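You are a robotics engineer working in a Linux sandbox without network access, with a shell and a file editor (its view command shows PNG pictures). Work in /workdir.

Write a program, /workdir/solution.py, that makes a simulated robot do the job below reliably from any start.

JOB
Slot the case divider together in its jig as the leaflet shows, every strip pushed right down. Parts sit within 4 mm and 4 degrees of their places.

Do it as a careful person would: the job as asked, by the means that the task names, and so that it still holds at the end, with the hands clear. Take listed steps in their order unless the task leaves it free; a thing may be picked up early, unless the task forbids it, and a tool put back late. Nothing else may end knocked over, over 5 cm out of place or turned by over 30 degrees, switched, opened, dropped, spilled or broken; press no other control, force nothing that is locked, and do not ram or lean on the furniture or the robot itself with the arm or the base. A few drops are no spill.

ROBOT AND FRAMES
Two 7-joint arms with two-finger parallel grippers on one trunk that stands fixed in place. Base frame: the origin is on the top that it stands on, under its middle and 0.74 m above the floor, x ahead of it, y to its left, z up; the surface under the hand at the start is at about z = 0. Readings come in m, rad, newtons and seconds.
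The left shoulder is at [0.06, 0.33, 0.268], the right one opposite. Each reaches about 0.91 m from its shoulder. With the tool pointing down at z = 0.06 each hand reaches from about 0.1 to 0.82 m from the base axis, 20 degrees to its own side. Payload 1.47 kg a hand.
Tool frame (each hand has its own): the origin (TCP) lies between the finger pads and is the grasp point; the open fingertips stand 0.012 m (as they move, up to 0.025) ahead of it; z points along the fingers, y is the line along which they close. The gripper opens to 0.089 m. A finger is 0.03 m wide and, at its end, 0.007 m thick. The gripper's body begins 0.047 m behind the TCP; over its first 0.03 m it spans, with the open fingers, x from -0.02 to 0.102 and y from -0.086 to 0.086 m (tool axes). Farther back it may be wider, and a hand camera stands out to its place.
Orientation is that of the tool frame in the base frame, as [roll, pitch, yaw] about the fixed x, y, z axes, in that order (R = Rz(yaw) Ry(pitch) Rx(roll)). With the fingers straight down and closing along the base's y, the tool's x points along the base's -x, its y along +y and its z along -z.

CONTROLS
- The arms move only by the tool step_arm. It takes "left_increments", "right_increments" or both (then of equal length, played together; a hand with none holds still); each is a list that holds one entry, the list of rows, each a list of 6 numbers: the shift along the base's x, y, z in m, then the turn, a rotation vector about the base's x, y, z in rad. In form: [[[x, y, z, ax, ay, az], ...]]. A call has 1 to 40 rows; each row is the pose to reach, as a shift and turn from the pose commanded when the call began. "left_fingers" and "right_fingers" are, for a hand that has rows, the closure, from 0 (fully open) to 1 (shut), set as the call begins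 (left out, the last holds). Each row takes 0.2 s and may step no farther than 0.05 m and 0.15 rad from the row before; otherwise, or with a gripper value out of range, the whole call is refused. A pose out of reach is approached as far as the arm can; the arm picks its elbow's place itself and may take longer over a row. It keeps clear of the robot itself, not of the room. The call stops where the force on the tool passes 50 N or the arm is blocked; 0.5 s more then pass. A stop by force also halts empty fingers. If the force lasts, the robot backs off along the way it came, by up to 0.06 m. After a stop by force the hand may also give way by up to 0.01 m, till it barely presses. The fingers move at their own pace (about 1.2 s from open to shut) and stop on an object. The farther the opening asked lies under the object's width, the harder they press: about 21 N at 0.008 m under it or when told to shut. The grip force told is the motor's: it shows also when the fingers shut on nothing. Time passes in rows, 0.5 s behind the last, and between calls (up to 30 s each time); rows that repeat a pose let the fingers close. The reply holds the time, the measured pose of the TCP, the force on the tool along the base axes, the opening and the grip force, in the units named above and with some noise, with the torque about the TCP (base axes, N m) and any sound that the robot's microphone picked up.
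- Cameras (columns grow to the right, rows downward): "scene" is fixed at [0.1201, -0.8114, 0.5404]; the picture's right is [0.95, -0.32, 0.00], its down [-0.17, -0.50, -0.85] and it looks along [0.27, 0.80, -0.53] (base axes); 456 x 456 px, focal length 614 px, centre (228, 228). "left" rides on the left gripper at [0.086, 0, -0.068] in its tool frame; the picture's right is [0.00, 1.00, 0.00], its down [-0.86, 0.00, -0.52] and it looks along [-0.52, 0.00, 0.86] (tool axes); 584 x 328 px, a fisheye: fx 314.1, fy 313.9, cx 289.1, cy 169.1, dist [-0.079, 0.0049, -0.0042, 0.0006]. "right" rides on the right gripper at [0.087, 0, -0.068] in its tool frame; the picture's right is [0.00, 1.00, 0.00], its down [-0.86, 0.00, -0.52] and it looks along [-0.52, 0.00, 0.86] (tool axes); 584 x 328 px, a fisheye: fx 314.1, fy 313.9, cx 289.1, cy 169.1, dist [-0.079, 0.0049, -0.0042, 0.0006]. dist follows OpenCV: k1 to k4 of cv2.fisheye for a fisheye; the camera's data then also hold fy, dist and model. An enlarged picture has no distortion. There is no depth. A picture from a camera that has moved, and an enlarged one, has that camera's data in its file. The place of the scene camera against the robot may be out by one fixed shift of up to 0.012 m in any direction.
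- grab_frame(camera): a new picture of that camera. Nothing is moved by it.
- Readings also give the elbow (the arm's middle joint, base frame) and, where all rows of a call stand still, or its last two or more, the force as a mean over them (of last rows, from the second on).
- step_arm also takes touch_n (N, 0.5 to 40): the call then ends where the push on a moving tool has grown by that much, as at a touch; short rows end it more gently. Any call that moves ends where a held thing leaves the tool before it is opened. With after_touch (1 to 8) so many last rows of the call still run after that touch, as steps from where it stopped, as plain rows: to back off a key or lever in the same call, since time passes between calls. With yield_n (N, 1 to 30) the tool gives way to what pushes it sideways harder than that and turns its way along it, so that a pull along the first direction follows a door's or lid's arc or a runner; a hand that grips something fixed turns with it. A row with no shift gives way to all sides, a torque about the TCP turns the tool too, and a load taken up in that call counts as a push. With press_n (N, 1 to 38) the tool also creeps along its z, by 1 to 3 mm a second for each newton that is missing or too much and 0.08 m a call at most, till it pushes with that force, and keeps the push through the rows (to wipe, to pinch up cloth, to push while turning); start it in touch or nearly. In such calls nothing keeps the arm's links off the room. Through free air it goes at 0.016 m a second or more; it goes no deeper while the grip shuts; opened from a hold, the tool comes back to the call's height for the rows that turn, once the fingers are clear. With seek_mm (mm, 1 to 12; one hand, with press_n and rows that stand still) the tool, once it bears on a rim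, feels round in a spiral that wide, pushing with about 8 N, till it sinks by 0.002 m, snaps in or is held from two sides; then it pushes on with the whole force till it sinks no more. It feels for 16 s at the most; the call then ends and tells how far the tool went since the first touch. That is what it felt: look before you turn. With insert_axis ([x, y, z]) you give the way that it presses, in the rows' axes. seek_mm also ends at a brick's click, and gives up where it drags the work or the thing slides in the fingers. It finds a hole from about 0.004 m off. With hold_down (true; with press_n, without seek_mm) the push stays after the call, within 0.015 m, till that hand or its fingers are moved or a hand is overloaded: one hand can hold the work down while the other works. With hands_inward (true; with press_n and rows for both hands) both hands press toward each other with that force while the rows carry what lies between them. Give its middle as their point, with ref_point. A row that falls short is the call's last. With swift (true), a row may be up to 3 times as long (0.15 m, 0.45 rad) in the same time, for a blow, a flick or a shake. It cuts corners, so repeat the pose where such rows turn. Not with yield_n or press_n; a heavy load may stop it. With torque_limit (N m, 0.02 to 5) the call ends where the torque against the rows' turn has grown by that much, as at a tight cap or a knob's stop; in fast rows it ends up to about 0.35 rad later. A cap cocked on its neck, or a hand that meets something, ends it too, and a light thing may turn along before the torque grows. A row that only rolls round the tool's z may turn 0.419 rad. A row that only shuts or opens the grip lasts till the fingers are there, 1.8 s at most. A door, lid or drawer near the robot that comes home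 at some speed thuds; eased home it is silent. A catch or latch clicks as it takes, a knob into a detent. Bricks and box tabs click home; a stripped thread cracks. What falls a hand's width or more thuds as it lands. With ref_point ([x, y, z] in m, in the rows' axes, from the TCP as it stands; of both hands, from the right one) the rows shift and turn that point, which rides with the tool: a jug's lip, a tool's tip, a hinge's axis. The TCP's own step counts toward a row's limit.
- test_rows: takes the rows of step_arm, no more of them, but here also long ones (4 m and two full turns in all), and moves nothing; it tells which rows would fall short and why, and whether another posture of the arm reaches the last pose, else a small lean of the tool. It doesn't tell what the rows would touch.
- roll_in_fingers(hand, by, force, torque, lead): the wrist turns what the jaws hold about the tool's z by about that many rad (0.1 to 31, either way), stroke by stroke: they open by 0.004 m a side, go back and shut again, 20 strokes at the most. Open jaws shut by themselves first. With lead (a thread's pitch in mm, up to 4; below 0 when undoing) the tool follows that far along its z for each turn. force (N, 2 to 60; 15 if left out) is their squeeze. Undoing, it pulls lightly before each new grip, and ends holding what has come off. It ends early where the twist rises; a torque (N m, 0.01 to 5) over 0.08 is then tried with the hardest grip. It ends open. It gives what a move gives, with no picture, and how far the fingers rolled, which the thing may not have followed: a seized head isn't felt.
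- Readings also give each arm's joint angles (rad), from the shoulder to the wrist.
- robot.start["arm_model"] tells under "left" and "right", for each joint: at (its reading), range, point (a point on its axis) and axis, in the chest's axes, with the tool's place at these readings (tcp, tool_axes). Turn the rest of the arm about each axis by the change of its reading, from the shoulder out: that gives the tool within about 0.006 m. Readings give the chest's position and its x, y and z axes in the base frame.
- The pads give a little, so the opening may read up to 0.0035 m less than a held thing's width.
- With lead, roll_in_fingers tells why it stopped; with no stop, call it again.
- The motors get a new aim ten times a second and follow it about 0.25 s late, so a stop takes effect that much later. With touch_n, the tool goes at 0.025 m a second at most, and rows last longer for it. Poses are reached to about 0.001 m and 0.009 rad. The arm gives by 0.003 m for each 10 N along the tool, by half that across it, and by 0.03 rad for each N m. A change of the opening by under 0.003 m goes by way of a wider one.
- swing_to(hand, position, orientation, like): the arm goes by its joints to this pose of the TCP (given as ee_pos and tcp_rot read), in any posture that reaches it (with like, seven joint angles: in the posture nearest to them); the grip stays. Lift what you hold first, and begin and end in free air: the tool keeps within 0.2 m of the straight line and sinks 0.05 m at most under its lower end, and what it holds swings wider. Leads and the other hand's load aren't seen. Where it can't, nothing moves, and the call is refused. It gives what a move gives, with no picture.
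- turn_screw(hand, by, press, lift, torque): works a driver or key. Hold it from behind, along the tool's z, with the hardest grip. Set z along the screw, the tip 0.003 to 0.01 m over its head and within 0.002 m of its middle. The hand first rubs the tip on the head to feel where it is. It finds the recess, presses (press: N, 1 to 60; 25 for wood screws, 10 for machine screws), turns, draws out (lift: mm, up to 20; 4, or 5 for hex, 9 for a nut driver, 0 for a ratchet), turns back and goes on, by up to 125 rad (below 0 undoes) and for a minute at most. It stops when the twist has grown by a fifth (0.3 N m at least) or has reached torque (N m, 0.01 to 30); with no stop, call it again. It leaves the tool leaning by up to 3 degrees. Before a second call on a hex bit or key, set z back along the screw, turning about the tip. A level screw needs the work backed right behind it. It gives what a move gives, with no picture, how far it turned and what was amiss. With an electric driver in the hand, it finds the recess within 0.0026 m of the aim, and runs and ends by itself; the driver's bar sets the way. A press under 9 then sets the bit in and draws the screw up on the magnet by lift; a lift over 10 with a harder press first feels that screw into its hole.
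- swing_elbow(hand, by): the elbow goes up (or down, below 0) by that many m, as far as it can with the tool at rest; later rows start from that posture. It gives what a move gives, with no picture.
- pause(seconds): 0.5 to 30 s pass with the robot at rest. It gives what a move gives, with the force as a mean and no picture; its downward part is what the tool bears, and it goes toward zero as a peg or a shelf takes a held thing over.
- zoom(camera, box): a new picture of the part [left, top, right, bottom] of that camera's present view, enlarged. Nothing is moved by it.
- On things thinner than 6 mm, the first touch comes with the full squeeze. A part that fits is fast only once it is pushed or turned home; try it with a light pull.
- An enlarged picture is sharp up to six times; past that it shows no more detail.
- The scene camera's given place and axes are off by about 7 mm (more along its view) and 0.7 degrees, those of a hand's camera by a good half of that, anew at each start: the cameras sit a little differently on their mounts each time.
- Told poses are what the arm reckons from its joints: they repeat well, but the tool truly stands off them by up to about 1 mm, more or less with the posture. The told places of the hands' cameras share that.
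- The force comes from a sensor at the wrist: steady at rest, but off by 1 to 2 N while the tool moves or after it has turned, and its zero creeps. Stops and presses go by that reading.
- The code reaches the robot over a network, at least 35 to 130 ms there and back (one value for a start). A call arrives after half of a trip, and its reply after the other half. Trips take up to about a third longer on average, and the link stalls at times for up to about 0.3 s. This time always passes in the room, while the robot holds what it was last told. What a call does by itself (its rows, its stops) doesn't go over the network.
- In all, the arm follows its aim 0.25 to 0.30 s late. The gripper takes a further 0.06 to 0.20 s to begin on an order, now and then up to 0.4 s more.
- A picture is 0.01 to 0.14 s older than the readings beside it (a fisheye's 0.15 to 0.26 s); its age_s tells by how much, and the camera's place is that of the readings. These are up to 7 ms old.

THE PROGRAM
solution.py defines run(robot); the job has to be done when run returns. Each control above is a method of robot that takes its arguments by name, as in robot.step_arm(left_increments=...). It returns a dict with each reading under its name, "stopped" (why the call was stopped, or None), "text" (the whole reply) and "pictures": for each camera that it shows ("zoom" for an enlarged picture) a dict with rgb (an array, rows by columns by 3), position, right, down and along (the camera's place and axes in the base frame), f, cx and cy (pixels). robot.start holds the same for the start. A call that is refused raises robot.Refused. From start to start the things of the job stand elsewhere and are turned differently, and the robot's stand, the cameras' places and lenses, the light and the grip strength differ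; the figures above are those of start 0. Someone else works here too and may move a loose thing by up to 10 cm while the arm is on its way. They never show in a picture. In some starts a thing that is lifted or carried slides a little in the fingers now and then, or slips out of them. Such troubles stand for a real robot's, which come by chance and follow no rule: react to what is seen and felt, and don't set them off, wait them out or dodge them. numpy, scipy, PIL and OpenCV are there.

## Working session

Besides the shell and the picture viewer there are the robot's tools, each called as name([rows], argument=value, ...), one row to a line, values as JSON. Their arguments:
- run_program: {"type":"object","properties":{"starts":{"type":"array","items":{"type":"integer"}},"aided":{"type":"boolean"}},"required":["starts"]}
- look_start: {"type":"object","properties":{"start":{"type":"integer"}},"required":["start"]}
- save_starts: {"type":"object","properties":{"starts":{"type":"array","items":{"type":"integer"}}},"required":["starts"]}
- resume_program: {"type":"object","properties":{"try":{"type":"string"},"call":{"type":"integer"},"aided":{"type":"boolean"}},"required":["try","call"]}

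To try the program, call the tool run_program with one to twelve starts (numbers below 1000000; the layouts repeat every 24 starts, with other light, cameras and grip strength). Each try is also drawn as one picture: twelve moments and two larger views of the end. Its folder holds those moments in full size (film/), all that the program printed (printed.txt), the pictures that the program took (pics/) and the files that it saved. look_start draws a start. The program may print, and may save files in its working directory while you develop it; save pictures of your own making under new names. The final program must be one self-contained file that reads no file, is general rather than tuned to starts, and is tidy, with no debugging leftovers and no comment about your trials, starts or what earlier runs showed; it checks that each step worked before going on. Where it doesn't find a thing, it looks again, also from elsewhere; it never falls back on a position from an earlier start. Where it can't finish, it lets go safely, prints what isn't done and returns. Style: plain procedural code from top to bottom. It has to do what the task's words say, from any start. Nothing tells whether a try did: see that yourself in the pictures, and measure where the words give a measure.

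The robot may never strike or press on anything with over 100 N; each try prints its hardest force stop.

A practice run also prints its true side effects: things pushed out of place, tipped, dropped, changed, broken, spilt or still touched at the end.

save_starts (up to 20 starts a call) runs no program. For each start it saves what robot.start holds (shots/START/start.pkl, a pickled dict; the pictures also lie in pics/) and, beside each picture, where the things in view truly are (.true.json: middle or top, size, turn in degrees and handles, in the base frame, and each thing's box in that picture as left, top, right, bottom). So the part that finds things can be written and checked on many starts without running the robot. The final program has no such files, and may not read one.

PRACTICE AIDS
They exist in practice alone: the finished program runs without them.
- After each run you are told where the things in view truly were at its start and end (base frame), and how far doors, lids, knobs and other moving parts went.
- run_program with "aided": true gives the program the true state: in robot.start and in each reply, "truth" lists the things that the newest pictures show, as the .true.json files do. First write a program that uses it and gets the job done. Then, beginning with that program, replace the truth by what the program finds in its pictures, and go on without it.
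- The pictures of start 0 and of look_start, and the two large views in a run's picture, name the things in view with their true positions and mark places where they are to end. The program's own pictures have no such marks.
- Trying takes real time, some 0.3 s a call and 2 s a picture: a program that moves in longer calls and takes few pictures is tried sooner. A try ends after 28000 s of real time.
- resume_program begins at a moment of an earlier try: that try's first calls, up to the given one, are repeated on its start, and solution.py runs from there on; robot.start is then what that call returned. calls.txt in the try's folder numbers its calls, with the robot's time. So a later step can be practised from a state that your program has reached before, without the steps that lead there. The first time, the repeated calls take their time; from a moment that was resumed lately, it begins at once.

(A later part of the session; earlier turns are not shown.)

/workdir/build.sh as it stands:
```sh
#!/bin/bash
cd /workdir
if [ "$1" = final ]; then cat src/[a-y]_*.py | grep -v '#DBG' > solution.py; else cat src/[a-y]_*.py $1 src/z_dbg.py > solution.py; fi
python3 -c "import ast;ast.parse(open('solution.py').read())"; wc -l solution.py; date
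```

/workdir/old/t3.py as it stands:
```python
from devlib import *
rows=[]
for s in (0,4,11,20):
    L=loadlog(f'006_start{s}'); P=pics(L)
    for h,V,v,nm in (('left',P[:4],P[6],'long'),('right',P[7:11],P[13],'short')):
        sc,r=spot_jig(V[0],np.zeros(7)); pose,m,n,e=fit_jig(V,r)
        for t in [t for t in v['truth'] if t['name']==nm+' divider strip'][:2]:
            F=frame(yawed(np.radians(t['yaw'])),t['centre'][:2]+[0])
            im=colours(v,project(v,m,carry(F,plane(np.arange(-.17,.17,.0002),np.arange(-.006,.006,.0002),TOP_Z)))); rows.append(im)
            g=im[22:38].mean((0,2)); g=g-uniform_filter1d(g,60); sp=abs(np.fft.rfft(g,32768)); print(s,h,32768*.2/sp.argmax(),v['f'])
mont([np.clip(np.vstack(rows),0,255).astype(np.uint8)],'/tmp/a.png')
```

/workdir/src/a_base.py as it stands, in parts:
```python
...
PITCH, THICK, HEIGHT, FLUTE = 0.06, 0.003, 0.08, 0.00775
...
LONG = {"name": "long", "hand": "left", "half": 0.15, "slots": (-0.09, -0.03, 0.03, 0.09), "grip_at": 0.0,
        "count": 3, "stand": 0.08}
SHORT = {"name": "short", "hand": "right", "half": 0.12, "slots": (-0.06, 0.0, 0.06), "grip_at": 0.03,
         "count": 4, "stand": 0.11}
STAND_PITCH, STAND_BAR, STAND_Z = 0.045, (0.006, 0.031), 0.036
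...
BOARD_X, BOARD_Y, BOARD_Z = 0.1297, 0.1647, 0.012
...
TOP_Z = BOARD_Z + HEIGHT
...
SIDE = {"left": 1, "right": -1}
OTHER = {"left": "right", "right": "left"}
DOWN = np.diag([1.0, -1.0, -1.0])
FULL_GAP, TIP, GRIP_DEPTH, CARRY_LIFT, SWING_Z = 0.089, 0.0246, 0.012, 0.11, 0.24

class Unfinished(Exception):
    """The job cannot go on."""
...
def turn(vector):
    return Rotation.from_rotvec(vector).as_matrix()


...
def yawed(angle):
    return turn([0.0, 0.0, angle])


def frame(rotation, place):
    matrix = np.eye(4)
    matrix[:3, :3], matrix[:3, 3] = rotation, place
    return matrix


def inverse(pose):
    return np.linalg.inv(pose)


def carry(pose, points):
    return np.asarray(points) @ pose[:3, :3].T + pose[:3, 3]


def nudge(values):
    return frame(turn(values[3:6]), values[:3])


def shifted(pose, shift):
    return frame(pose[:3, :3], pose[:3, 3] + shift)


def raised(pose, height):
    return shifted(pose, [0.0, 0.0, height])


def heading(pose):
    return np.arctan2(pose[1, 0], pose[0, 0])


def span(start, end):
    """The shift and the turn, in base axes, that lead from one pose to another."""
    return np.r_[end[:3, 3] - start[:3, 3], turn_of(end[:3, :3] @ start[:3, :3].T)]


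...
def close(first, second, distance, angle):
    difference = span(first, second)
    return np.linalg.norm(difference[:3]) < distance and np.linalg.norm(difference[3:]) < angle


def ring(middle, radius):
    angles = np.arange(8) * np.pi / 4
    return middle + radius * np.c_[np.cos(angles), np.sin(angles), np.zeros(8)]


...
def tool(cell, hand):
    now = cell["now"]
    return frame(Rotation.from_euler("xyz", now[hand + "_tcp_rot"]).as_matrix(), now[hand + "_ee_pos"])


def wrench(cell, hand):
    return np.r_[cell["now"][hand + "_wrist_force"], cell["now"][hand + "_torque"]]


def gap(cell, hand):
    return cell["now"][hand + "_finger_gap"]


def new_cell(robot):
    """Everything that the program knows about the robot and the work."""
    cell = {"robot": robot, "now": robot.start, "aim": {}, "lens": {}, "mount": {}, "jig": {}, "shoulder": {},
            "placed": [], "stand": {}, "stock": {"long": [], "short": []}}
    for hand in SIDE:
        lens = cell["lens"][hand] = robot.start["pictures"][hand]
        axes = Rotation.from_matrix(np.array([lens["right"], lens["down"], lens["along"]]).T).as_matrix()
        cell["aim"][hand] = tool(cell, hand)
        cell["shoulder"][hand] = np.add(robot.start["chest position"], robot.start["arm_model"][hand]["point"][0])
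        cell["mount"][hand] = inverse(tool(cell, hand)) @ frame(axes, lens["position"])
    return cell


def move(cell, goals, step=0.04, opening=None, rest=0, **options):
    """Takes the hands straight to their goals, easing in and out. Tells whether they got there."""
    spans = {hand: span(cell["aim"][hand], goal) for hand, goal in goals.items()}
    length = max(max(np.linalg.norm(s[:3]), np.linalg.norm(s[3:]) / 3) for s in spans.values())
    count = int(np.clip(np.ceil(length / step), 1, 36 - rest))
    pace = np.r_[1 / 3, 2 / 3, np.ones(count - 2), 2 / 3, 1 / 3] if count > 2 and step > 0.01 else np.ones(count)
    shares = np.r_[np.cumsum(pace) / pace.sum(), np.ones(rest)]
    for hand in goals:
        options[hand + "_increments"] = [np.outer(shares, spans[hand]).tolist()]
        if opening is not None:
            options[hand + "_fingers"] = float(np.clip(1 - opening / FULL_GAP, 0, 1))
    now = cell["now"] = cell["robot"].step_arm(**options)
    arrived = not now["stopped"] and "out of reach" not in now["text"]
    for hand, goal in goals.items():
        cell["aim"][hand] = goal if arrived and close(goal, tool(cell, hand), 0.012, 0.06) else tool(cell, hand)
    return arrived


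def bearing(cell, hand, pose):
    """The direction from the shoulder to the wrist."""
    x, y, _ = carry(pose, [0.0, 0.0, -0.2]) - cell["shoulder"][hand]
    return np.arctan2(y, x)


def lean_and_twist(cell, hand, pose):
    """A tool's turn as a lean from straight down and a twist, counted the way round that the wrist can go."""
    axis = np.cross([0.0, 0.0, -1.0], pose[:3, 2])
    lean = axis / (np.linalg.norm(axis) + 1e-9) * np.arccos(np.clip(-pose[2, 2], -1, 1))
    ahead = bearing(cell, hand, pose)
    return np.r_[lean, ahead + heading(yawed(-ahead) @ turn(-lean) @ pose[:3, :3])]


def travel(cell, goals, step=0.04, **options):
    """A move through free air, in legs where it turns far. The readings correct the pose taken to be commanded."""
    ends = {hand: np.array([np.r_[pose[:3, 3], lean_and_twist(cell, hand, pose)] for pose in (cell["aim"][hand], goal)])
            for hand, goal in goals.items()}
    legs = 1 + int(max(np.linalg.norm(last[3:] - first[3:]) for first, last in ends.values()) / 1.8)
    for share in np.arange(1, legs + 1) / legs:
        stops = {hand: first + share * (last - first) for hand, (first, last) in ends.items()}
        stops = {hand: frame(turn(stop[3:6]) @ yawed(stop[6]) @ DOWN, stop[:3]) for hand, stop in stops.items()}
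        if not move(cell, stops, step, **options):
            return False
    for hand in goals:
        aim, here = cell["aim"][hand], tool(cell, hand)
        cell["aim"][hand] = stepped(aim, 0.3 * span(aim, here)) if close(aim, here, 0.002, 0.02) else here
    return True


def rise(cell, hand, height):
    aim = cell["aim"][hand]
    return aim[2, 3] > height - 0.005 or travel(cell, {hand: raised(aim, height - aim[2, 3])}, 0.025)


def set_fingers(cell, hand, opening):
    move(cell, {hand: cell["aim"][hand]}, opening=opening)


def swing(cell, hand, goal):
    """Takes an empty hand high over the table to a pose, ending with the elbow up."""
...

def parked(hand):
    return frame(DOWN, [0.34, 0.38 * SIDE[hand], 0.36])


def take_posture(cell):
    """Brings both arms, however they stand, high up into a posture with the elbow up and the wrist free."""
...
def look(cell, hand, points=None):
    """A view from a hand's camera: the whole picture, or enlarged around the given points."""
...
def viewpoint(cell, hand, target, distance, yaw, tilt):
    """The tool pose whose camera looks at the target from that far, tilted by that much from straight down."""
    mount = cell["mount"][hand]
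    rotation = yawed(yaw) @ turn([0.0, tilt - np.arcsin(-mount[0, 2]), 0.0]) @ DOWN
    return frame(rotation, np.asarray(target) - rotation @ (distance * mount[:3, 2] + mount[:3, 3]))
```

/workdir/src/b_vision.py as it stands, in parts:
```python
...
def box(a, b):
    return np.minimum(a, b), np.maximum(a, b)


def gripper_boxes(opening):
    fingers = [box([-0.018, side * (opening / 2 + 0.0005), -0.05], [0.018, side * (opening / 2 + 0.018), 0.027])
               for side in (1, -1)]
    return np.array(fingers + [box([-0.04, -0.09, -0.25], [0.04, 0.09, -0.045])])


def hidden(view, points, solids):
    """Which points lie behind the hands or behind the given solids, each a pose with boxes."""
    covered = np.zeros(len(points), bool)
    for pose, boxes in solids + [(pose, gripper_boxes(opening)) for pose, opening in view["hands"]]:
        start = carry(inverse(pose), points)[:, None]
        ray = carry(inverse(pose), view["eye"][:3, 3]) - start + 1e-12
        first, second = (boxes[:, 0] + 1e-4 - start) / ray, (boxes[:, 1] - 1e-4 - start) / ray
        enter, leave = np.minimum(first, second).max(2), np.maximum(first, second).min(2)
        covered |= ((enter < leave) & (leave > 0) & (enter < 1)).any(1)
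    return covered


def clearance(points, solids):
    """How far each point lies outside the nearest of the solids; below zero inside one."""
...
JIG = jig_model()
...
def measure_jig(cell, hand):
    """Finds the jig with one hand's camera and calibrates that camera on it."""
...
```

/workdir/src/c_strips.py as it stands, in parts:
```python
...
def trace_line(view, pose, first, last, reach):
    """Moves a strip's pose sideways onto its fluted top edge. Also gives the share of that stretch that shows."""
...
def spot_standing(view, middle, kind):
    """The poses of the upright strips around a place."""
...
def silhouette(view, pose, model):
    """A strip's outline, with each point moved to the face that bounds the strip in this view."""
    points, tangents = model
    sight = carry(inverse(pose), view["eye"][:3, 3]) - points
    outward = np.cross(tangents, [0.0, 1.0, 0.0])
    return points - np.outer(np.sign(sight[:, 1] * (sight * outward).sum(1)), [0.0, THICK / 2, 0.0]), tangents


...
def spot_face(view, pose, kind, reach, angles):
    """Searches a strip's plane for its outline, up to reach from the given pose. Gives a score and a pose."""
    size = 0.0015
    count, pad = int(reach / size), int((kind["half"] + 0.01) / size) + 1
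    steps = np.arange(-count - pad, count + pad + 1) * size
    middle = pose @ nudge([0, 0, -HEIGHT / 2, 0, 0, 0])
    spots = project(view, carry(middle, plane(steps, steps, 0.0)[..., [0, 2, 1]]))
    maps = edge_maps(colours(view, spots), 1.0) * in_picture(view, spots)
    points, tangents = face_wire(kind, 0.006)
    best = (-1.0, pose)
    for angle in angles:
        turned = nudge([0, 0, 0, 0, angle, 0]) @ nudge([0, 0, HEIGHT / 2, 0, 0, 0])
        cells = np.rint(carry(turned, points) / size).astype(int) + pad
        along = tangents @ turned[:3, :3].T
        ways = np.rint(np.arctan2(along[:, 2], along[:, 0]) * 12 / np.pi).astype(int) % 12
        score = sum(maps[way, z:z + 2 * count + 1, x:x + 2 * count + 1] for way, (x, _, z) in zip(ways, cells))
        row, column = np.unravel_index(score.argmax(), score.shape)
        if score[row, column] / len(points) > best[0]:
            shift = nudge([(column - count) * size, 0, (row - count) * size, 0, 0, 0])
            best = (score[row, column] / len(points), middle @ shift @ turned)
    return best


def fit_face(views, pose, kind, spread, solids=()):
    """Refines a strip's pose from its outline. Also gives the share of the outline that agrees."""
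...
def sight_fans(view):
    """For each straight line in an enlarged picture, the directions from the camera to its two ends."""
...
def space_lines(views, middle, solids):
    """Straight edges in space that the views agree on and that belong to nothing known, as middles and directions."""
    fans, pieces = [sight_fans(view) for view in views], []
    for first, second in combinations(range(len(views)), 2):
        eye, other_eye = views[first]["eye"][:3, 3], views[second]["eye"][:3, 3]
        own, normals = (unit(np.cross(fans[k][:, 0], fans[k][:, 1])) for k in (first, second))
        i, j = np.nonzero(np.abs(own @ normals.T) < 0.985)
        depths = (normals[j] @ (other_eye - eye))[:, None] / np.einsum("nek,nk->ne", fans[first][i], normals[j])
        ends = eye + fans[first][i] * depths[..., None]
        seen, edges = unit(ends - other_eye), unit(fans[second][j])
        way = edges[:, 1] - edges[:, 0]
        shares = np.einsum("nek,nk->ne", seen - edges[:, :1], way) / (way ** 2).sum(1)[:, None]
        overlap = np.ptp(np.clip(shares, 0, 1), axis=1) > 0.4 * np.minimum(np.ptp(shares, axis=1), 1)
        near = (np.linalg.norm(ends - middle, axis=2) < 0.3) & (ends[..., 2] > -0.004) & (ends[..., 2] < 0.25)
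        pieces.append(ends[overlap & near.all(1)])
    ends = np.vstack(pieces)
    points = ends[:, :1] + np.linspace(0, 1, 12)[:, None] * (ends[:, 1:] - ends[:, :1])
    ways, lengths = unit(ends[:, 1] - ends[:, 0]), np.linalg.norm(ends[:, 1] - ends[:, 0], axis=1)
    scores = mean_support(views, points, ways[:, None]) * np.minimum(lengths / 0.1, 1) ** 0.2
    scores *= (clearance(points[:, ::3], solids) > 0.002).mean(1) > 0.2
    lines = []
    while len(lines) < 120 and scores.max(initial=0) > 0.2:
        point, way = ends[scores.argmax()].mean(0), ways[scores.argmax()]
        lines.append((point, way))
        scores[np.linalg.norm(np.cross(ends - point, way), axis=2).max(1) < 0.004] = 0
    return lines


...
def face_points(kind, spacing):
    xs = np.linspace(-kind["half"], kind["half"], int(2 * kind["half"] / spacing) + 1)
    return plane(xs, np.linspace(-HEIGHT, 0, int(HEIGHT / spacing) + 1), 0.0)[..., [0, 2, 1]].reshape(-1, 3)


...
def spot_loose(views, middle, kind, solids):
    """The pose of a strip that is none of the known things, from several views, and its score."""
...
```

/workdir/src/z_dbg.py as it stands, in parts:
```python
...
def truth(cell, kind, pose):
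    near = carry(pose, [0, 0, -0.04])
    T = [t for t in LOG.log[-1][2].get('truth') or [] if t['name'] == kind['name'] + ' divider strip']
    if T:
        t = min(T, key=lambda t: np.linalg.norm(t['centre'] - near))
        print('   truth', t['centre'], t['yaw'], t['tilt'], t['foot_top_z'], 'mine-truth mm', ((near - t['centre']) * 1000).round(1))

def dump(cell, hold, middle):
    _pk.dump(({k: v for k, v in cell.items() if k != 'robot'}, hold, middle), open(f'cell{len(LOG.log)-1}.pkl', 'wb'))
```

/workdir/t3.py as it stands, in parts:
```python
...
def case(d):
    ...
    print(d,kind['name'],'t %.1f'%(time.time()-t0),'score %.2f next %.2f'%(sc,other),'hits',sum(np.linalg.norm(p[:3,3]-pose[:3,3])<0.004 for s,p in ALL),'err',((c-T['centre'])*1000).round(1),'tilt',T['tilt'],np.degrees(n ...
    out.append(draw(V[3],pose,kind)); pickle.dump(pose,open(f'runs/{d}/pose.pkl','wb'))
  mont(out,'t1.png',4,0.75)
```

```bash
cd /workdir && mkdir -p old/src_v2 && cp src/* old/src_v2/ && python3 - <<'E'
import re
def sub(f,a,b):
    s=open(f).read(); assert s.count(a)==1,(f,a,s.count(a)); open(f,'w').write(s.replace(a,b))
A='src/a_base.py'
sub(A,'''def heading(pose):''','''def backed(pose, distance):
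    return shifted(pose, -distance * pose[:3, 2])


def centre(strip):
    return carry(strip, [0.0, 0.0, -HEIGHT / 2])


def both_ways(strip):
    """A strip is the same when turned end for end."""
    return strip, strip @ frame(yawed(np.pi), np.zeros(3))


def heading(pose):''')
s=open(A).read()
i,j=s.index('def travel('),s.index('    for hand in goals:\n        aim, here')
s=s[:i]+'''def waypoints(cell, hand, goal, legs):
    """Poses on the way to a goal. A hand that holds a strip turns about the strip's centre."""
    hold = cell["hold"]
    pivot = centre(hold["pose"]) if hold and hold["hand"] == hand else np.zeros(3)
    first, last = (np.r_[carry(pose, pivot), lean_and_twist(cell, hand, pose)] for pose in (cell["aim"][hand], goal))
    return [frame(turn(stop[3:6]) @ yawed(stop[6]) @ DOWN, stop[:3]) @ frame(np.eye(3), -pivot)
            for stop in np.linspace(first, last, legs + 1)[1:]]


def travel(cell, goals, step=0.04, **options):
    """A move through free air, in legs where it turns far. The readings correct the pose taken to be commanded."""
    turns = [lean_and_twist(cell, hand, goals[hand]) - lean_and_twist(cell, hand, cell["aim"][hand]) for hand in goals]
    legs = 1 + int(np.linalg.norm(turns, axis=1).max() / 1.8)
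    for stops in zip(*(waypoints(cell, hand, goal, legs) for hand, goal in goals.items())):
        if not move(cell, dict(zip(goals, stops)), step, **options):
            return False
'''+s[j:]
open(A,'w').write(s)
sub(A,'''"placed": [], "stand": {}, "stock": {"long": [], "short": []}}''','''"hold": None, "missed": [], "placed": [], "stand": {}, "stock": {"long": [], "short": []}}''')
sub(A,'''def parked(hand):
    return frame(DOWN, [0.34, 0.38 * SIDE[hand], 0.36])
''','''def parked(hand, aside=0.38):
    return frame(DOWN, [0.34, aside * SIDE[hand], 0.36])
''')
B='src/b_vision.py'
s=open(B).read()
i,j=s.index('def gripper_boxes('),s.index('def hidden(')
s=s[:i]+'''def tip_reach(opening):
    """How far the fingertips stand ahead of the TCP."""
    return np.interp(opening, [0.0, 0.02, 0.05, 0.07, 0.08, FULL_GAP], [TIP, 0.0255, 0.023, 0.0191, 0.0159, 0.0126])


def gripper_boxes(opening):
    """Fingers, body and lastly the camera, each drawn out backward so that it covers the way in as well."""
    half, tip = opening / 2, tip_reach(opening)
    fingers = [box([-0.016, side * half, -0.3], [0.016, side * (half + thick), tip - behind])
               for side in (1, -1) for thick, behind in ((0.007, 0.0), (0.015, 0.011), (0.05, 0.055))]
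    body = [box([-0.037, -0.054, -0.3], [0.037, 0.054, -0.047]), box([-0.058, -0.05, -0.3], [0.05, 0.05, -0.083])]
    return np.array(fingers + body + [box([0.0, -0.025, -0.3], [0.115, 0.025, -0.06])])


'''+s[j:]
s=s.replace('(pose, gripper_boxes(opening)) for','(pose, gripper_boxes(opening)[:-1]) for')
open(B,'w').write(s)
C='src/c_strips.py'
sub(C,'''    """A strip's outline, with each point moved to the face that bounds the strip in this view."""''','''    """A strip's outline as it shows: on the near face, or in mid thickness where the cut edge itself is in view."""''')
sub(C,'''    outward = np.cross(tangents, [0.0, 1.0, 0.0])
    return points - np.outer(np.sign(sight[:, 1] * (sight * outward).sum(1)), [0.0, THICK / 2, 0.0]), tangents''','''    averted = (sight * np.cross(tangents, [0.0, 1.0, 0.0])).sum(1) < 0
    return points + np.outer(np.sign(sight[:, 1]) * averted, [0.0, THICK / 2, 0.0]), tangents''')
E
cat > src/d_room.py <<'E'


# ---------------------------------------------------------------- what is known to stand on the table

def strip_solid(pose, kind):
    return pose, np.array([box([-kind["half"], -THICK / 2, -HEIGHT], [kind["half"], THICK / 2, 0.0])])


def stand_solid(strip, kind, place):
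    """The stand in which an upright strip has the given place, counted from the jig's side."""
    length, width = kind["stand"], kind["count"] * STAND_PITCH / 2
    aside = SIDE[kind["hand"]] * np.sign(strip[1, 1]) * (width - (place + 0.5) * STAND_PITCH)
    bars = [box([side * (length - STAND_BAR[0]), -width, 0.0], [side * (length - STAND_BAR[1]), width, STAND_Z])
            for side in (1, -1)]
    return (strip @ frame(np.eye(3), [0.0, aside, -TOP_Z]),
            np.array(bars + [box([-length, -width, 0.0], [length, width, BOARD_Z])]))


def known_solids(cell, hand):
    strips = [(cell["jig"][hand] @ spot, kind) for kind, spot in cell["placed"]]
    strips += [(pose, kind) for kind in (LONG, SHORT) for pose in cell["stock"][kind["name"]]]
    return [(cell["jig"][hand], JIG["boxes"]), *cell["stand"].values()] + [strip_solid(*strip) for strip in strips]


def solid_points(solids):
    """Points that fill the solids more closely than a fingertip is thick."""
    clouds = []
    for pose, boxes in solids:
        for low, high in boxes:
            axes = [np.linspace(a, b, int((b - a) / 0.008) + 2) for a, b in zip(low, high)]
            clouds.append(carry(pose, np.stack(np.meshgrid(*axes), -1).reshape(-1, 3)))
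    return np.vstack(clouds)


def hand_room(pose, opening, points):
    """How much room a hand has from the points and from the table."""
    boxes = gripper_boxes(opening)
    lowest = pose[2, 3] + (boxes * pose[2, :3]).min(1).sum(1).min()
    local = carry(inverse(pose), points)
    near = ((local > boxes.min((0, 1)) - 0.01) & (local < boxes.max((0, 1)) + 0.01)).all(1)
    return min(lowest, clearance(points[near], [(pose, boxes)]).min(initial=0.01))


def near_leaflet(cell, hand, pose):
    """Whether a hand reaches into the space where the leaflet may lean back behind the jig."""
    x, _, z = carry(inverse(cell["jig"][hand]) @ pose, gripper_boxes(FULL_GAP).reshape(-1, 3)).T
    return (x - 0.7 * z).max() > BOARD_X + 0.03


def place_for(cell, hand, spot):
    """A strip's place in the jig, the way round that suits the hand."""
    return max(both_ways(cell["jig"][hand] @ spot), key=lambda place: place[0, 0] - SIDE[hand] * place[1, 0])
E
cat > src/m_main.py <<'E'


# ---------------------------------------------------------------- taking a strip from its stand

def over_jig(cell, hand, pose):
    x, y, _ = carry(inverse(cell["jig"][hand]), pose[:3, 3])
    return abs(x) < BOARD_X and abs(y) < BOARD_Y


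def look_down(cell, hand, middle, radius):
    swing(cell, hand, viewpoint(cell, hand, middle, 0.33, 0.0, 0.25))
    set_fingers(cell, hand, FULL_GAP)
    return look(cell, hand, ring(middle, radius))


def survey(cell, kind):
    """Looks for upright strips on the hand's side of the jig, from several places. The nearest comes first."""
    hand = kind["hand"]
    spots = ((0.02, 0.31), (0.12, 0.29), (-0.08, 0.29), (0.08, 0.45), (-0.06, 0.45))
    middles = [pose[:3, 3] for pose in cell["stock"][kind["name"]][:1]]
    middles += [carry(cell["jig"][hand], [x, SIDE[hand] * y, TOP_Z]) for x, y in spots]
    for _ in range(9):
        middle = middles.pop(0)
        found = spot_standing(look_down(cell, hand, middle, 0.2), middle, kind)
        found = sorted([pose for pose in found if not over_jig(cell, hand, pose)], key=lambda p: SIDE[hand] * p[1, 3])
        print('SURVEY', [(p[:2, 3], round(float(np.degrees(heading(p))), 1)) for p in found])  #DBG
        if found and np.linalg.norm(found[0][:3, 3] - middle) > 0.03:
            middles.insert(0, found[0][:3, 3])
        elif found or not middles:
            break
    cell["stock"][kind["name"]] = found
    if found:
        cell["stand"][kind["name"]] = stand_solid(found[0], kind, sum(done is kind for done, _ in cell["placed"]))
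    return found


def holding(cell):
    """Whether the fingers still stand as far apart as the strip between them demands."""
    hold = cell["hold"]
    return bool(hold) and abs(gap(cell, hold["hand"]) - hold["width"]) < 0.0015 + 0.08 * hold["width"]


def top_grip(at):
    """The tool's pose in the frame of a strip that it pinches by the top edge."""
    return frame(DOWN, [at, 0.0, -GRIP_DEPTH])


def take(cell, kind, strip):
    """Grips an upright strip by its top edge, if it is still there. Tells whether the hand has it."""
    hand, at = kind["hand"], kind["grip_at"]
    grip = strip @ top_grip(at)
    travel(cell, {hand: raised(grip, 0.05)}, 0.03, opening=PINCH_GAP, rest=1)
    view = look(cell, hand, carry(strip, [[at - 0.02, 0, 0], [at + 0.085, 0, 0]]))
    seen, share = trace_line(view, strip, at - 0.01, at + 0.076, 0.006)
    print('TAKE', share, span(strip, seen)); truth(cell, kind, strip)  #DBG
    if share > 0.5 and close(seen, strip, 0.005, 0.05) and move(cell, {hand: grip}, 0.01, rest=1, touch_n=6):
        set_fingers(cell, hand, 0.0)
        cell["hold"] = {"hand": hand, "kind": kind, "pose": inverse(top_grip(at)), "width": THICK}
        if not holding(cell):
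            let_go(cell)
    return holding(cell)


def let_go(cell):
    hold, cell["hold"] = cell["hold"], None
    set_fingers(cell, hold["hand"], hold["width"] + 0.017)


def fetch(cell, kind):
    """Finds the next strip of a kind in its stand and grips it."""
    for _ in range(5):
        stock = survey(cell, kind)
        if not stock or take(cell, kind, stock[0]):
            del stock[:1]
            return


# ---------------------------------------------------------------- carrying a strip

def held(cell):
    return tool(cell, cell["hold"]["hand"]) @ cell["hold"]["pose"]


def steer(cell, strip, other=None, step=0.03, **options):
    """Takes the held strip through free air to a pose, and the other hand to its own."""
    hold = cell["hold"]
    goals = {hold["hand"]: strip @ inverse(hold["pose"])}
    if other is not None:
        goals[OTHER[hold["hand"]]] = other
    return travel(cell, goals, step, **options) and holding(cell)


def lift(cell):
    """Lifts the held strip over everything on the table, and draws it into the lane between robot and leaflet."""
    hand, strip = cell["hold"]["hand"], held(cell)
    lowest = carry(strip, face_points(cell["hold"]["kind"], HEIGHT))[:, 2].min()
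    strip = raised(strip, max(0.0, BOARD_Z + CARRY_LIFT - lowest))
    back = max(cell["jig"][hand][0, 3], cell["shoulder"][hand][0] + 0.26) - centre(strip)[0]
    return steer(cell, strip, step=0.025) and (back > -0.02 or steer(cell, shifted(strip, [back, 0.0, 0.0])))


def measure_hold(cell):
    """Learns from the other hand's camera how the strip sits between the pads."""
    hold, strip = cell["hold"], held(cell)
    kind, hand = hold["kind"], hold["hand"]
    view = look(cell, OTHER[hand], ring(centre(strip), kind["half"] + 0.03))
    strip = spot_face(view, strip, kind, 0.04, np.arange(-0.6, 0.6, 0.015))
    strip, share = fit_face([view], strip, kind, [0.01, 1e-5, 0.01, 1e-4, 0.1, 1e-4])
    print('MEASURE', share, span(hold["pose"], inverse(tool(cell, hand)) @ strip)); truth(cell, kind, strip)  #DBG
    if share > 0.45:
        hold["pose"] = inverse(tool(cell, hand)) @ strip
    return share > 0.45


def waiting(hand):
    return frame(yawed(SIDE[hand] * np.pi / 2) @ DOWN, [0.34, 0.3 * SIDE[hand], 0.34])


def bring(cell, place):
    """Carries the held strip over its place. On the way it is measured, then turned over the jig's middle."""
    jig, other = cell["jig"][cell["hold"]["hand"]], OTHER[cell["hold"]["hand"]]
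    over = raised(place, CARRY_LIFT)
    shown = frame(jig[:3, :3], [jig[0, 3], over[1, 3], over[2, 3]])
    if not lift(cell):
        return False
    for tilt in (1.0, 0.8, 1.15):
        watch = viewpoint(cell, other, centre(shown), 0.35, heading(jig) + SIDE[other] * np.pi / 2, tilt)
        if not steer(cell, shown, watch, rest=1):
            return False
        if measure_hold(cell):
            turned = frame(over[:3, :3], shown[:3, 3])
            return steer(cell, turned, waiting(other)) and (close(turned, over, 0.003, 1) or steer(cell, over))
    return False


# ---------------------------------------------------------------- slotting a strip in

def push_home(cell, place):
    """Lowers the strip by stages, giving way to what it feels. Tells whether it came down to the board."""
    kind, hand = cell["hold"]["kind"], cell["hold"]["hand"]
    home = place @ inverse(cell["hold"]["pose"])
    first, *stages = (0.045, 0.0235, 0.018, 0.004) if kind is LONG else (0.09, 0.068, 0.036, 0.004)
    if not (move(cell, {hand: raised(home, first)}, 0.01, rest=3, touch_n=6) and holding(cell)):
        return False
    free, corrections = wrench(cell, hand), 0
    while stages:
        if not (move(cell, {hand: raised(home, stages[0])}, 0.005, rest=2, touch_n=8) and holding(cell)):
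            return False
        load = wrench(cell, hand) - free
        tipping = load[3:] @ place[:3, 1] - load[2] * (inverse(place) @ home)[0, 3]
        if load[2] > 4 or corrections > 4:
            return False
        if kind is LONG and abs(tipping) > 0.17:
            home, corrections = shifted(home, 0.0009 * np.sign(tipping) * place[:3, 0]), corrections + 1
        elif np.hypot(load[0], load[1]) > 2.5:
            home, corrections = shifted(home, np.r_[load[:2], 0.0] * 0.00015), corrections + 1
        else:
            stages.pop(0)
    move(cell, {hand: raised(home, -0.003)}, 0.002, touch_n=4)
    print('HOME', corrections, tool(cell, hand)[2, 3] - home[2, 3], (home - place @ inverse(cell["hold"]["pose"]))[:2, 3])  #DBG
    return True


def press_down(cell, hand, kind, place):
    """Presses the strip down near both ends with shut fingers. Tells whether it is felt at its proper height."""
    heights = []
    rise(cell, hand, TOP_Z + TIP + 0.03)
    for side in (1, -1):
        spot = place @ frame(DOWN, [side * (kind["half"] - 0.03), 0.0, TIP])
        travel(cell, {hand: raised(spot, 0.03)}, opening=0.0, rest=1)
        if move(cell, {hand: raised(spot, 0.004)}, 0.01, touch_n=8):
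            move(cell, {hand: raised(spot, -0.006)}, 0.002, touch_n=8)
        heights.append(tool(cell, hand)[2, 3] - spot[2, 3])
        travel(cell, {hand: raised(spot, 0.03)}, 0.02)
    print('PRESS', np.array(heights))  #DBG
    return np.abs(heights).max() < 0.002
E
cat > src/r_recover.py <<'E'


# ---------------------------------------------------------------- picking up a strip that has slipped away

def look_around(cell, hand, middle):
    """Views of a place from five sides, with the other hand out of the way."""
    swing(cell, OTHER[hand], parked(OTHER[hand], 0.5))
    rise(cell, hand, SWING_Z)
    set_fingers(cell, hand, FULL_GAP)
    views = []
    for yaw, tilt in ((0.0, -0.1), (1.5, 0.6), (0.6, 0.5), (-0.4, 0.5), (-1.3, 0.5), (-2.0, 0.4), (2.0, 0.4)):
        if len(views) < 5 and swing(cell, hand, viewpoint(cell, hand, middle, 0.42, SIDE[hand] * yaw, tilt)):
            views.append(look(cell, hand, ring(middle, 0.22)))
    for kind, view in product((LONG, SHORT), views[:1]):
        stock = cell["stock"][kind["name"]]
        traced = [trace_line(view, pose, -kind["half"], kind["half"], 0.008) for pose in stock]
        stock[:] = [seen if share > 0.4 else pose for pose, (seen, share) in zip(stock, traced)]
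    return views


def find_loose(cell, kind, near):
    """Finds a stray strip, looking first near a point and then at the rest of the table."""
    places = [carry(cell["jig"]["left"], [x, y, 0.0]) for x, y in ((0, 0), (0.03, 0.24), (0.03, -0.24),
                                                                   (0.05, 0.42), (0.05, -0.42))]
    places = [near] + sorted(places, key=lambda place: np.linalg.norm(place - near))
    dump(cell, kind, near)  #DBG
    for _ in range(9):
        middle = np.r_[places.pop(0)[:2], HEIGHT / 2]
        hand = "left" if middle[1] > 0 else "right"
        views = look_around(cell, hand, middle)
        score, strip = spot_loose(views, middle, kind, known_solids(cell, hand))
        print('LOOSE', kind["name"], middle, len(views), score, strip is not None and (centre(strip), strip[:3, 0], strip[:3, 2], truth(cell, kind, strip)))  #DBG
        if score > 0.35 and np.linalg.norm((centre(strip) - middle)[:2]) > 0.08:
            places.insert(0, centre(strip))
        elif score > 0.4:
            return strip
        elif not places:
            break
    raise Unfinished(f"a {kind['name']} strip was not found")


def pinches(kind):
    """Ways to pinch either long edge. The pads may close at a slant to the face; that turns the strip to them."""
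    places = np.clip(np.arange(-kind["half"], kind["half"] + 0.01, 0.03), 0.008 - kind["half"], kind["half"] - 0.008)
    for roll, at, pitch, slant, overlap in product((0.0, np.pi), places, (0.0, 0.45, -0.45),
                                                   (0.0, 0.3, -0.3, 0.6, -0.6), (TIP + GRIP_DEPTH, 0.018)):
        pads = nudge([at, 0, -HEIGHT / 2, roll, 0, 0]) @ nudge([0, 0, (HEIGHT - overlap) / 2, 0, 0, 0])
        tool_pose = nudge([0, 0, 0, 0, pitch, 0]) @ frame(DOWN, [0.0, 0.0, TIP - overlap / 2])
        yield {"grip": pads @ nudge([0, 0, 0, slant, 0, 0]) @ tool_pose, "pose": inverse(pads @ tool_pose),
               "width": THICK, "opening": 0.018 + overlap * np.tan(abs(slant)), "at_top": not roll,
               "cost": 0.6 * roll + 5 * abs(at) + abs(pitch) + 1.5 * slant ** 2 + 0.5 * (overlap < 0.02)}


def spans(hand, strip):
    """Ways to take a strip across both long edges, with its top edge toward the other hand."""
    for at in np.arange(-3, 4) * 0.03:
        face = nudge([at, 0, -HEIGHT / 2, -SIDE[hand] * np.pi / 2, 0, 0])
        level = np.arctan2(-(strip @ face)[2, 1], (strip @ face)[2, 2])
        for slant in ([level] if abs(level) < 0.1 else [np.clip(level, -0.4, 0.4), 0.0]):
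            width = HEIGHT * np.cos(slant) + THICK * abs(np.sin(slant))
            height = tip_reach(width) + THICK - HEIGHT / 2 * abs(np.sin(slant))
            grip = face @ nudge([0, 0, 0, slant, 0, 0]) @ frame(DOWN, [0.0, 0.0, height])
            yield {"grip": grip, "pose": inverse(grip), "width": width, "opening": width + 0.008, "at_top": False,
                   "cost": 1.7 + 5 * abs(at) + abs(slant)}


def in_reach(cell, hand, poses):
    rows = [span(cell["aim"][hand], pose).tolist() for pose in poses]
    return "every row is in reach" in cell["robot"].test_rows(**{hand + "_increments": [rows]})["text"]


def plan_grips(cell, kind, strip, spot):
    """The grips on a loose strip that have room, the best first. One at the top edge needs room in the jig too."""
    known = solid_points(known_solids(cell, "left"))
    here, there = (np.vstack([known, solid_points([strip_solid(pose, kind)])])
                   for pose in (strip, place_for(cell, "left", spot)))
    plans = []
    for hand, pose in product(SIDE, both_ways(strip)):
        for way in [*pinches(kind), *spans(hand, pose)]:
            grip = pose @ way["grip"]
            if grip[2, 2] > -np.cos(1.1):
                continue
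            room = hand_room(grip, way["opening"], here)
            if room > 0.0015 and way["at_top"]:
                room = min(room, hand_room(place_for(cell, hand, spot) @ inverse(way["pose"]), 0.02, there))
            if room > 0.0015:
                *lean, twist = lean_and_twist(cell, hand, grip)
                cost = (way["cost"] + np.linalg.norm(lean) + 0.1 * (twist - bearing(cell, hand, grip)) ** 2
                        + 150 * max(0.0, 0.005 - room) + 2 * near_leaflet(cell, hand, grip)
                        - SIDE[hand] * backed(grip, 0.2)[1, 3])
                plans.append(dict(way, hand=hand, kind=kind, strip=pose, grip=grip, cost=cost))
    return [plan for plan in sorted(plans, key=lambda plan: plan["cost"])
            if not any(close(plan["grip"], missed, 0.01, 0.2) for missed in cell["missed"])]


def reach_for(cell, plans):
    """Brings a hand before the first of the grips that its arm can reach, and gives that plan."""
    for hand in SIDE:
        swing(cell, hand, parked(hand, 0.5))
    for plan in plans[:60]:
        hand, before = plan["hand"], backed(plan["grip"], 0.05)
        high = raised(before, max(0.0, SWING_Z - before[2, 3]))
        if in_reach(cell, hand, [*waypoints(cell, hand, high, 3), before, backed(plan["grip"], -0.01)]):
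            print('PLAN', len(plans), [p is plan for p in plans].index(True), {k: v for k, v in plan.items() if k in ('hand', 'cost', 'opening', 'at_top')}, 'local', span(frame(DOWN, [0, 0, 0]), inverse(plan["strip"]) @ plan["grip"]), 'lean', lean_and_twist(cell, hand, plan["grip"]))  #DBG
            if travel(cell, {hand: high}, opening=plan["opening"]) and travel(cell, {hand: before}, 0.01, touch_n=6):
                return plan
            cell["missed"].append(plan["grip"])
            return None
    raise Unfinished("a strip lies where the fingers cannot get at it")


def pick_up(cell, kind, strip, spot):
    """Grips a loose strip as it lies and draws it back along the way that the hand came."""
    plan = reach_for(cell, plan_grips(cell, kind, strip, spot))
    if plan is None:
        return
    hand, grip = plan["hand"], plan["grip"]
    if move(cell, {hand: grip}, 0.01, rest=1, touch_n=6):
        if plan["width"] > THICK:
            if not move(cell, {hand: backed(grip, -0.014)}, 0.001, touch_n=3):
                move(cell, {hand: backed(tool(cell, hand), tip_reach(plan["width"]) - tip_reach(plan["opening"]))})
            plan["pose"] = inverse(tool(cell, hand)) @ plan["strip"]
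        set_fingers(cell, hand, plan["width"] - 0.012)
        cell["hold"] = plan
    travel(cell, {hand: backed(cell["aim"][hand], 0.05)}, 0.008, rest=2)
    if not (cell["hold"] and lift(cell)):
        cell["missed"].append(grip)


def straighten(cell):
    """Turns the held strip upright, high over the jig, and passes it to the other hand unless it is held at the top."""
    hold = cell["hold"]
    kind, giver, taker, giving = hold["kind"], hold["hand"], OTHER[hold["hand"]], inverse(hold["pose"])
    middle = np.array([max(cell["jig"][giver][0, 3], 0.33), 0.0, 0.23])
    lean = 0.0 if hold["at_top"] else SIDE[giver] * np.arccos(np.clip(-giving[2, 2], -1, 1)) / 2
    strip = frame(turn([lean, 0.0, 0.0]), middle) @ nudge([0, 0, HEIGHT / 2, 0, 0, 0])
    if not (steer(cell, shifted(held(cell), middle - centre(held(cell))), step=0.02)
            and steer(cell, strip, step=0.02, rest=1)) or hold["at_top"]:
        return
    at = next(at for at in kind["grip_at"] + PITCH * np.array([0, 1, -1]) if abs(at - giving[0, 3]) > 0.055)
    grip = held(cell) @ top_grip(at)
    if (travel(cell, {taker: backed(grip, 0.12)}, opening=PINCH_GAP) and holding(cell)
            and move(cell, {taker: grip}, 0.01, rest=1, touch_n=6)):
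        set_fingers(cell, taker, 0.0)
        cell["hold"] = {"hand": taker, "kind": kind, "pose": inverse(top_grip(at)), "width": THICK, "at_top": True}
        if not holding(cell):
            cell["hold"] = hold
    free = OTHER[cell["hold"]["hand"]]
    set_fingers(cell, free, hold["opening"] + 0.01 if free == giver else PINCH_GAP)
    travel(cell, {free: backed(cell["aim"][free], 0.1)}, 0.015)
    swing(cell, free, parked(free))
    if free == giver and holding(cell):
        straighten(cell)
E
cat > src/x_run.py <<'E'


# ---------------------------------------------------------------- the job

def install(cell, kind, spot):
    """Puts one strip in its place, picking it up again if it slips away."""
    near = cell["stand"].get(kind["name"], [cell["jig"]["left"]])[0][:3, 3]
    fetch(cell, kind)
    near = cell.pop("near", near)  #DBG
    for _ in range(12):
        if not cell["hold"]:
            strip = find_loose(cell, kind, near)
            near, hand = centre(strip), kind["hand"]
            place = place_for(cell, hand, spot)
            if any(close(pose, place, 0.012, 0.1) for pose in both_ways(strip)):
                stand_by(cell, OTHER[hand])
                if press_down(cell, hand, kind, place):
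                    return
            pick_up(cell, kind, strip, spot)
            if holding(cell):
                straighten(cell)
        if holding(cell) and not cell["hold"]["at_top"]:
            straighten(cell)
        elif holding(cell):
            hand = cell["hold"]["hand"]
            place = place_for(cell, hand, spot)
            stand_by(cell, OTHER[hand])
            if bring(cell, place) and push_home(cell, place):
                near = centre(place)
                let_go(cell)
                if press_down(cell, hand, kind, place):
                    return
        if cell["hold"] and not holding(cell):
            near = centre(held(cell))
            let_go(cell)
    raise Unfinished(f"a {kind['name']} strip does not go into its place")


def stand_by(cell, hand):
    if not close(tool(cell, hand), waiting(hand), 0.06, 0.1):
        swing(cell, hand, waiting(hand))
        set_fingers(cell, hand, FULL_GAP)


STEPS = ([(LONG, frame(yawed(-np.pi / 2), [x, 0.0, TOP_Z])) for x in reversed(SHORT["slots"])]
         + [(SHORT, frame(np.eye(3), [0.0, y, TOP_Z])) for y in reversed(LONG["slots"])])


def run(robot):
    cell = new_cell(robot)
    try:
        take_posture(cell)
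        for kind in (SHORT, LONG):
            measure_jig(cell, kind["hand"])
            survey(cell, kind)
            stand_by(cell, "right")
        for kind, spot in STEPS:
            stand_by(cell, OTHER[kind["hand"]])
            install(cell, kind, spot)
            cell["placed"].append((kind, spot))
        print("DONE")
    except (Unfinished, robot.Refused) as trouble:
        print("Not done:", trouble)
    for hand in SIDE:
        rise(cell, hand, 0.25)
    travel(cell, {hand: parked(hand) for hand in SIDE})
E
python3 - <<'E'
def sub(f,a,b):
    s=open(f).read(); assert s.count(a)==1,(f,a,s.count(a)); open(f,'w').write(s.replace(a,b))
sub('/workdir/src/a_base.py','FULL_GAP, TIP, GRIP_DEPTH, CARRY_LIFT, SWING_Z = 0.089, 0.0246','FULL_GAP, PINCH_GAP, TIP, GRIP_DEPTH, CARRY_LIFT, SWING_Z = 0.089, 0.03, 0.0246')
sub('/workdir/src/m_main.py','"width": THICK}','"width": THICK, "at_top": True}')
C='/workdir/src/c_strips.py'
sub(C,'up to reach from the given pose. Gives a score and a pose."""','up to reach from the given pose."""')
sub(C,'''middle @ shift @ turned)
    return best''','''middle @ shift @ turned)
    return best[1]''')
sub(C,'''    fans, pieces = [sight_fans(view) for view in views], []
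''','''    fans, pieces = [sight_fans(view) for view in views], [np.zeros((0, 2, 3))]
''')
sub(C,'''    ends = np.vstack(pieces)
''','''    ends = np.vstack(pieces)
    if not len(ends):
        return []
''')
E
cat > t6.py <<'E'
from t3 import *
for d in sys.argv[1:]:
    V,cell,kind,mid,h=case(d); cell['missed']=[]; cell['hold']=None
    pose=pickle.load(open(f'runs/{d}/pose.pkl','rb')); spot=STEPS[len(cell['placed'])][1]
    t0=time.time(); P=plan_grips(cell,kind,pose,spot)
    print(d,kind['name'],'tilt %.0f'%np.degrees(np.arccos(pose[2,2])),centre(pose),len(P),'t %.1f'%(time.time()-t0), 'wide',sum(p['width']>0.01 for p in P))
    for p in P[:2]: print('   ',p['hand'],'%.2f open %.3f'%(p['cost'],p['opening']),p['at_top'],span(frame(DOWN,[0,0,0]),inverse(p['strip'])@p['grip']).round(3),lean_and_twist(cell,p['hand'],p['grip']).round(2))
E
python3 t6.py 011_start3 011_start10 011_start14 011_start16 011_start17 011_start18 011_start19 011_start20 011_start21 011_start22 011_start23
```

```text
011_start3 short tilt 52 [ 0.3633 -0.2772  0.0261] 80 t 1.2 wide 0
    right 0.93 open 0.018 True [ 0.03   0.    -0.012  0.     0.     0.   ] [ 0.91 -0.03  0.   -0.03]
    right 0.97 open 0.018 True [-0.03   0.    -0.012  0.     0.     0.   ] [ 0.91 -0.03  0.   -0.03]
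011_start10 short tilt 92 [ 0.3707 -0.4213  0.0379] 26 t 0.8 wide 14
    right 2.46 open 0.088 False [ 0.    -0.017 -0.041  1.61  -0.     0.   ] [-0.    0.    0.   -3.04]
    right 2.58 open 0.088 False [ 0.03  -0.017 -0.041  1.61  -0.     0.   ] [-0.    0.    0.   -3.04]
011_start14 short tilt 0 [ 0.3101 -0.1689  0.0915] 660 t 2.4 wide 0
    right 0.02 open 0.018 True [ 0.03   0.    -0.012  0.    -0.     0.   ] [-0.01 -0.   -0.   -0.06]
    right 0.04 open 0.018 True [-0.03   0.    -0.012  0.    -0.     0.   ] [-0.01 -0.   -0.   -0.06]
011_start16 long tilt 0 [ 0.2291 -0.0499  0.0536] 1170 t 2.1 wide 0
    left 0.08 open 0.018 True [ 0.     0.    -0.012  0.     0.    -0.   ] [ 0.    0.    0.   -0.63]
    right 0.18 open 0.018 True [ 0.     0.    -0.012  0.    -0.     0.   ] [0.   0.   0.   2.51]
011_start17 long tilt 43 [0.3312 0.2044 0.0295] 68 t 1.4 wide 0
    left 0.98 open 0.029 True [-0.142 -0.002 -0.012  0.3   -0.    -0.   ] [-0.41  0.19  0.   -0.44]
    left 1.11 open 0.043 True [-0.142 -0.004 -0.013  0.6   -0.    -0.   ] [-0.14  0.07  0.   -0.44]
011_start18 short tilt 0 [ 0.2591 -0.0026  0.0917] 630 t 2.0 wide 0
    right 0.25 open 0.018 True [ 0.03  -0.    -0.012  0.    -0.     0.   ] [-0.01 -0.   -0.    0.  ]
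    left 0.25 open 0.018 True [ 0.03  -0.    -0.012  0.    -0.     0.   ] [-0.01 -0.   -0.    0.  ]
011_start19 short tilt 89 [ 0.3512 -0.0215  0.0949] 58 t 0.6 wide 14
    right 1.90 open 0.088 False [ 0.    -0.018 -0.04   1.559  0.     0.   ] [ 0.  0.  0. -0.]
    right 2.05 open 0.088 False [ 0.03  -0.018 -0.04   1.559  0.     0.   ] [ 0.  0.  0. -0.]
011_start20 short tilt 0 [ 0.3413 -0.08    0.0921] 538 t 2.1 wide 0
    right 0.46 open 0.018 True [-0.09  -0.    -0.012 -0.     0.    -0.   ] [ 0.   -0.01  0.   -0.  ]
    right 0.46 open 0.018 True [ 0.03  -0.    -0.012 -0.     0.    -0.   ] [ 0.   -0.01  0.   -0.  ]
011_start21 long tilt 1 [0.3914 0.2162 0.0503] 892 t 2.6 wide 0
    left -0.20 open 0.018 True [ 0.     0.    -0.012 -0.     0.    -0.   ] [ 0.01 -0.    0.   -0.07]
    left -0.05 open 0.018 True [-0.03  -0.    -0.012 -0.     0.    -0.   ] [ 0.01 -0.    0.   -0.07]
011_start22 long tilt 0 [ 0.3282 -0.0513  0.0525] 1180 t 2.1 wide 0
    left 0.07 open 0.018 True [ 0.     0.    -0.012  0.    -0.    -0.   ] [ 0.    0.    0.   -0.58]
    right 0.14 open 0.018 True [ 0.     0.    -0.012  0.    -0.    -0.   ] [ 0.    0.    0.   -0.58]
011_start23 short tilt 1 [ 0.3592 -0.2394  0.0397] 482 t 2.4 wide 0
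    right -0.02 open 0.018 True [-0.03  -0.    -0.012 -0.     0.    -0.   ] [-0.01 -0.   -0.    0.17]
    right 0.08 open 0.018 True [ 0.03   0.    -0.012 -0.     0.    -0.   ] [-0.01 -0.   -0.    0.17]
```

```bash
cd /workdir && python3 - <<'E'
s=open('src/z_dbg.py').read()
i=s.index('def dump(')
s=s[:i]+'''def dump(cell, kind, near):
    c = {k: v for k, v in cell.items() if k != 'robot'}
    c['lens'] = {h: dict(l, rgb=np.zeros_like(l['rgb'])) for h, l in c['lens'].items()}
    c['now'] = dict(c['now'], pictures={})
    print('DUMP', kind['name'], near)
    _pk.dump((c, kind, near), open(f'cell{len(LOG.log)-1}.pkl', 'wb'))
'''
open('src/z_dbg.py','w').write(s)
E
cat > mkresume.py <<'E'
"""python3 mkresume.py [more] dir[:call] ... -> r1.py"""
from t3 import *
import zlib,base64
out={}; more=0
for a in sys.argv[1:]:
    if a.isdigit(): more=int(a); continue
    d,_,n=a.partition(':')
    fs=sorted(glob.glob(f'runs/{d}/cell{n or "*"}.pkl'),key=lambda f:int(re.findall(r'cell(\d+)',f)[0]))
    cell,kind,mid=pickle.load(open(fs[0],'rb'))
    if 'kind' in kind:
        V,cell,kind,mid,h=case(d); cell.update(hold=None,missed=[])
        cell['lens']={h:dict(l,rgb=np.zeros_like(l['rgb'])) for h,l in cell['lens'].items()}
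    clock=cell.pop('now')['clock']
    out[clock]=(cell,kind['name'],mid); print(d,fs[0].split('/')[-1],clock)
open('r1.py','w').write('''

import pickle as _p2, zlib as _z, base64 as _b
_CELLS = _p2.loads(_z.decompress(_b.b64decode(%r)))
def run(robot):
    global fetch
    cell, name, near = _CELLS[min(_CELLS, key=lambda c: abs(c - robot.start["clock"]))]
    n = len(cell["placed"])
    cell.update(robot=robot, now=robot.start, placed=STEPS[:n], near=near)
    real, fetch = fetch, lambda *a: None
    try:
        for kind, spot in STEPS[n:n + 1 + %d]:
            install(cell, kind, spot)
            cell["placed"].append((kind, spot))
            fetch = real
        print("DONE")
    except (Unfinished, robot.Refused) as trouble:
        print("Not done:", trouble)
    for hand in SIDE:
        rise(cell, hand, 0.25)
'''%(base64.b64encode(zlib.compress(pickle.dumps(out,4))).decode(),more))
E
python3 mkresume.py 011_start3 011_start10 011_start14 011_start16 011_start17 011_start18 011_start19 011_start20 011_start21 011_start22 011_start23; ./build.sh r1.py; head -5 runs/011_start19/calls.txt; tail -14 runs/011_start19/calls.txt
```

```text
011_start3 cell211.pkl 390.6
011_start10 cell187.pkl 340.3
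011_start14 cell167.pkl 298.1
011_start16 cell43.pkl 78.5
011_start17 cell41.pkl 73.2
011_start18 cell136.pkl 253.5
011_start19 cell158.pkl 300.5
011_start20 cell157.pkl 308.4
011_start21 cell68.pkl 121.2
011_start22 cell43.pkl 81.7
011_start23 cell185.pkl 346.7
1277 solution.py
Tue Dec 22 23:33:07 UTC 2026
1 2.5 s step_arm
2 6.4 s swing_to
3 10.1 s swing_to
4 13.3 s step_arm
5 13.4 s zoom
156 297.4 s step_arm
157 299.6 s swing_to
158 300.5 s step_arm
159 302.9 s swing_to
160 303.0 s zoom
161 304.7 s swing_to
162 304.8 s zoom
163 306.5 s swing_to
164 306.6 s zoom
165 308.6 s swing_to
166 308.7 s zoom
167 310.3 s swing_to
168 310.4 s zoom
169 314.1 s step_arm
```

resume_program(try="011_start19", call=158, aided=true)

```text
start 19: the program ran to its end; ended at 412 s after 55 calls; force stops 0; side effects: none; picture: runs/012_start19/film.png
truly, at the start (base frame, m): long divider strip middle [0.424, 0.246, 0.052], turned 2.0 degrees; long divider strip middle [0.426, 0.201, 0.052], turned 2.0 degrees; long divider strip middle [0.428, 0.156, 0.052], turned 2.0 degrees; short divider strip middle [0.31, -0.269, 0.052], turned -1.0 degrees; short divider strip middle [0.31, -0.314, 0.052], turned -1.0 degrees; short divider strip middle [0.309, -0.359, 0.052], turned -1.0 degrees; short divider strip middle [0.308, -0.404, 0.052], turned -1.0 degrees; long strip stand middle [0.426, 0.201, 0.018], turned -88.0 degrees; short strip stand middle [0.309, -0.337, 0.018], turned -91.0 degrees; leaflet middle [0.678, -0.171, 0.133], turned -94.0 degrees
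truly, at the end (base frame, m): long divider strip middle [0.3, -0.051, 0.052], turned -90.0 degrees; long divider strip middle [0.36, -0.051, 0.052], turned -90.0 degrees; long divider strip middle [0.42, -0.051, 0.052], turned -90.0 degrees; short divider strip middle [0.36, 0.04, 0.052], turned 0.0 degrees; short divider strip middle [0.36, -0.02, 0.052], turned 0.0 degrees; short divider strip middle [0.309, -0.358, 0.052], turned -1.0 degrees; short divider strip middle [0.308, -0.403, 0.052], turned -1.0 degrees; short strip stand middle [0.309, -0.336, 0.018], turned -91.0 degrees; long strip stand middle [0.426, 0.203, 0.018], turned -88.0 degrees; leaflet middle [0.678, -0.171, 0.133], turned -94.0 degrees
DONE
```

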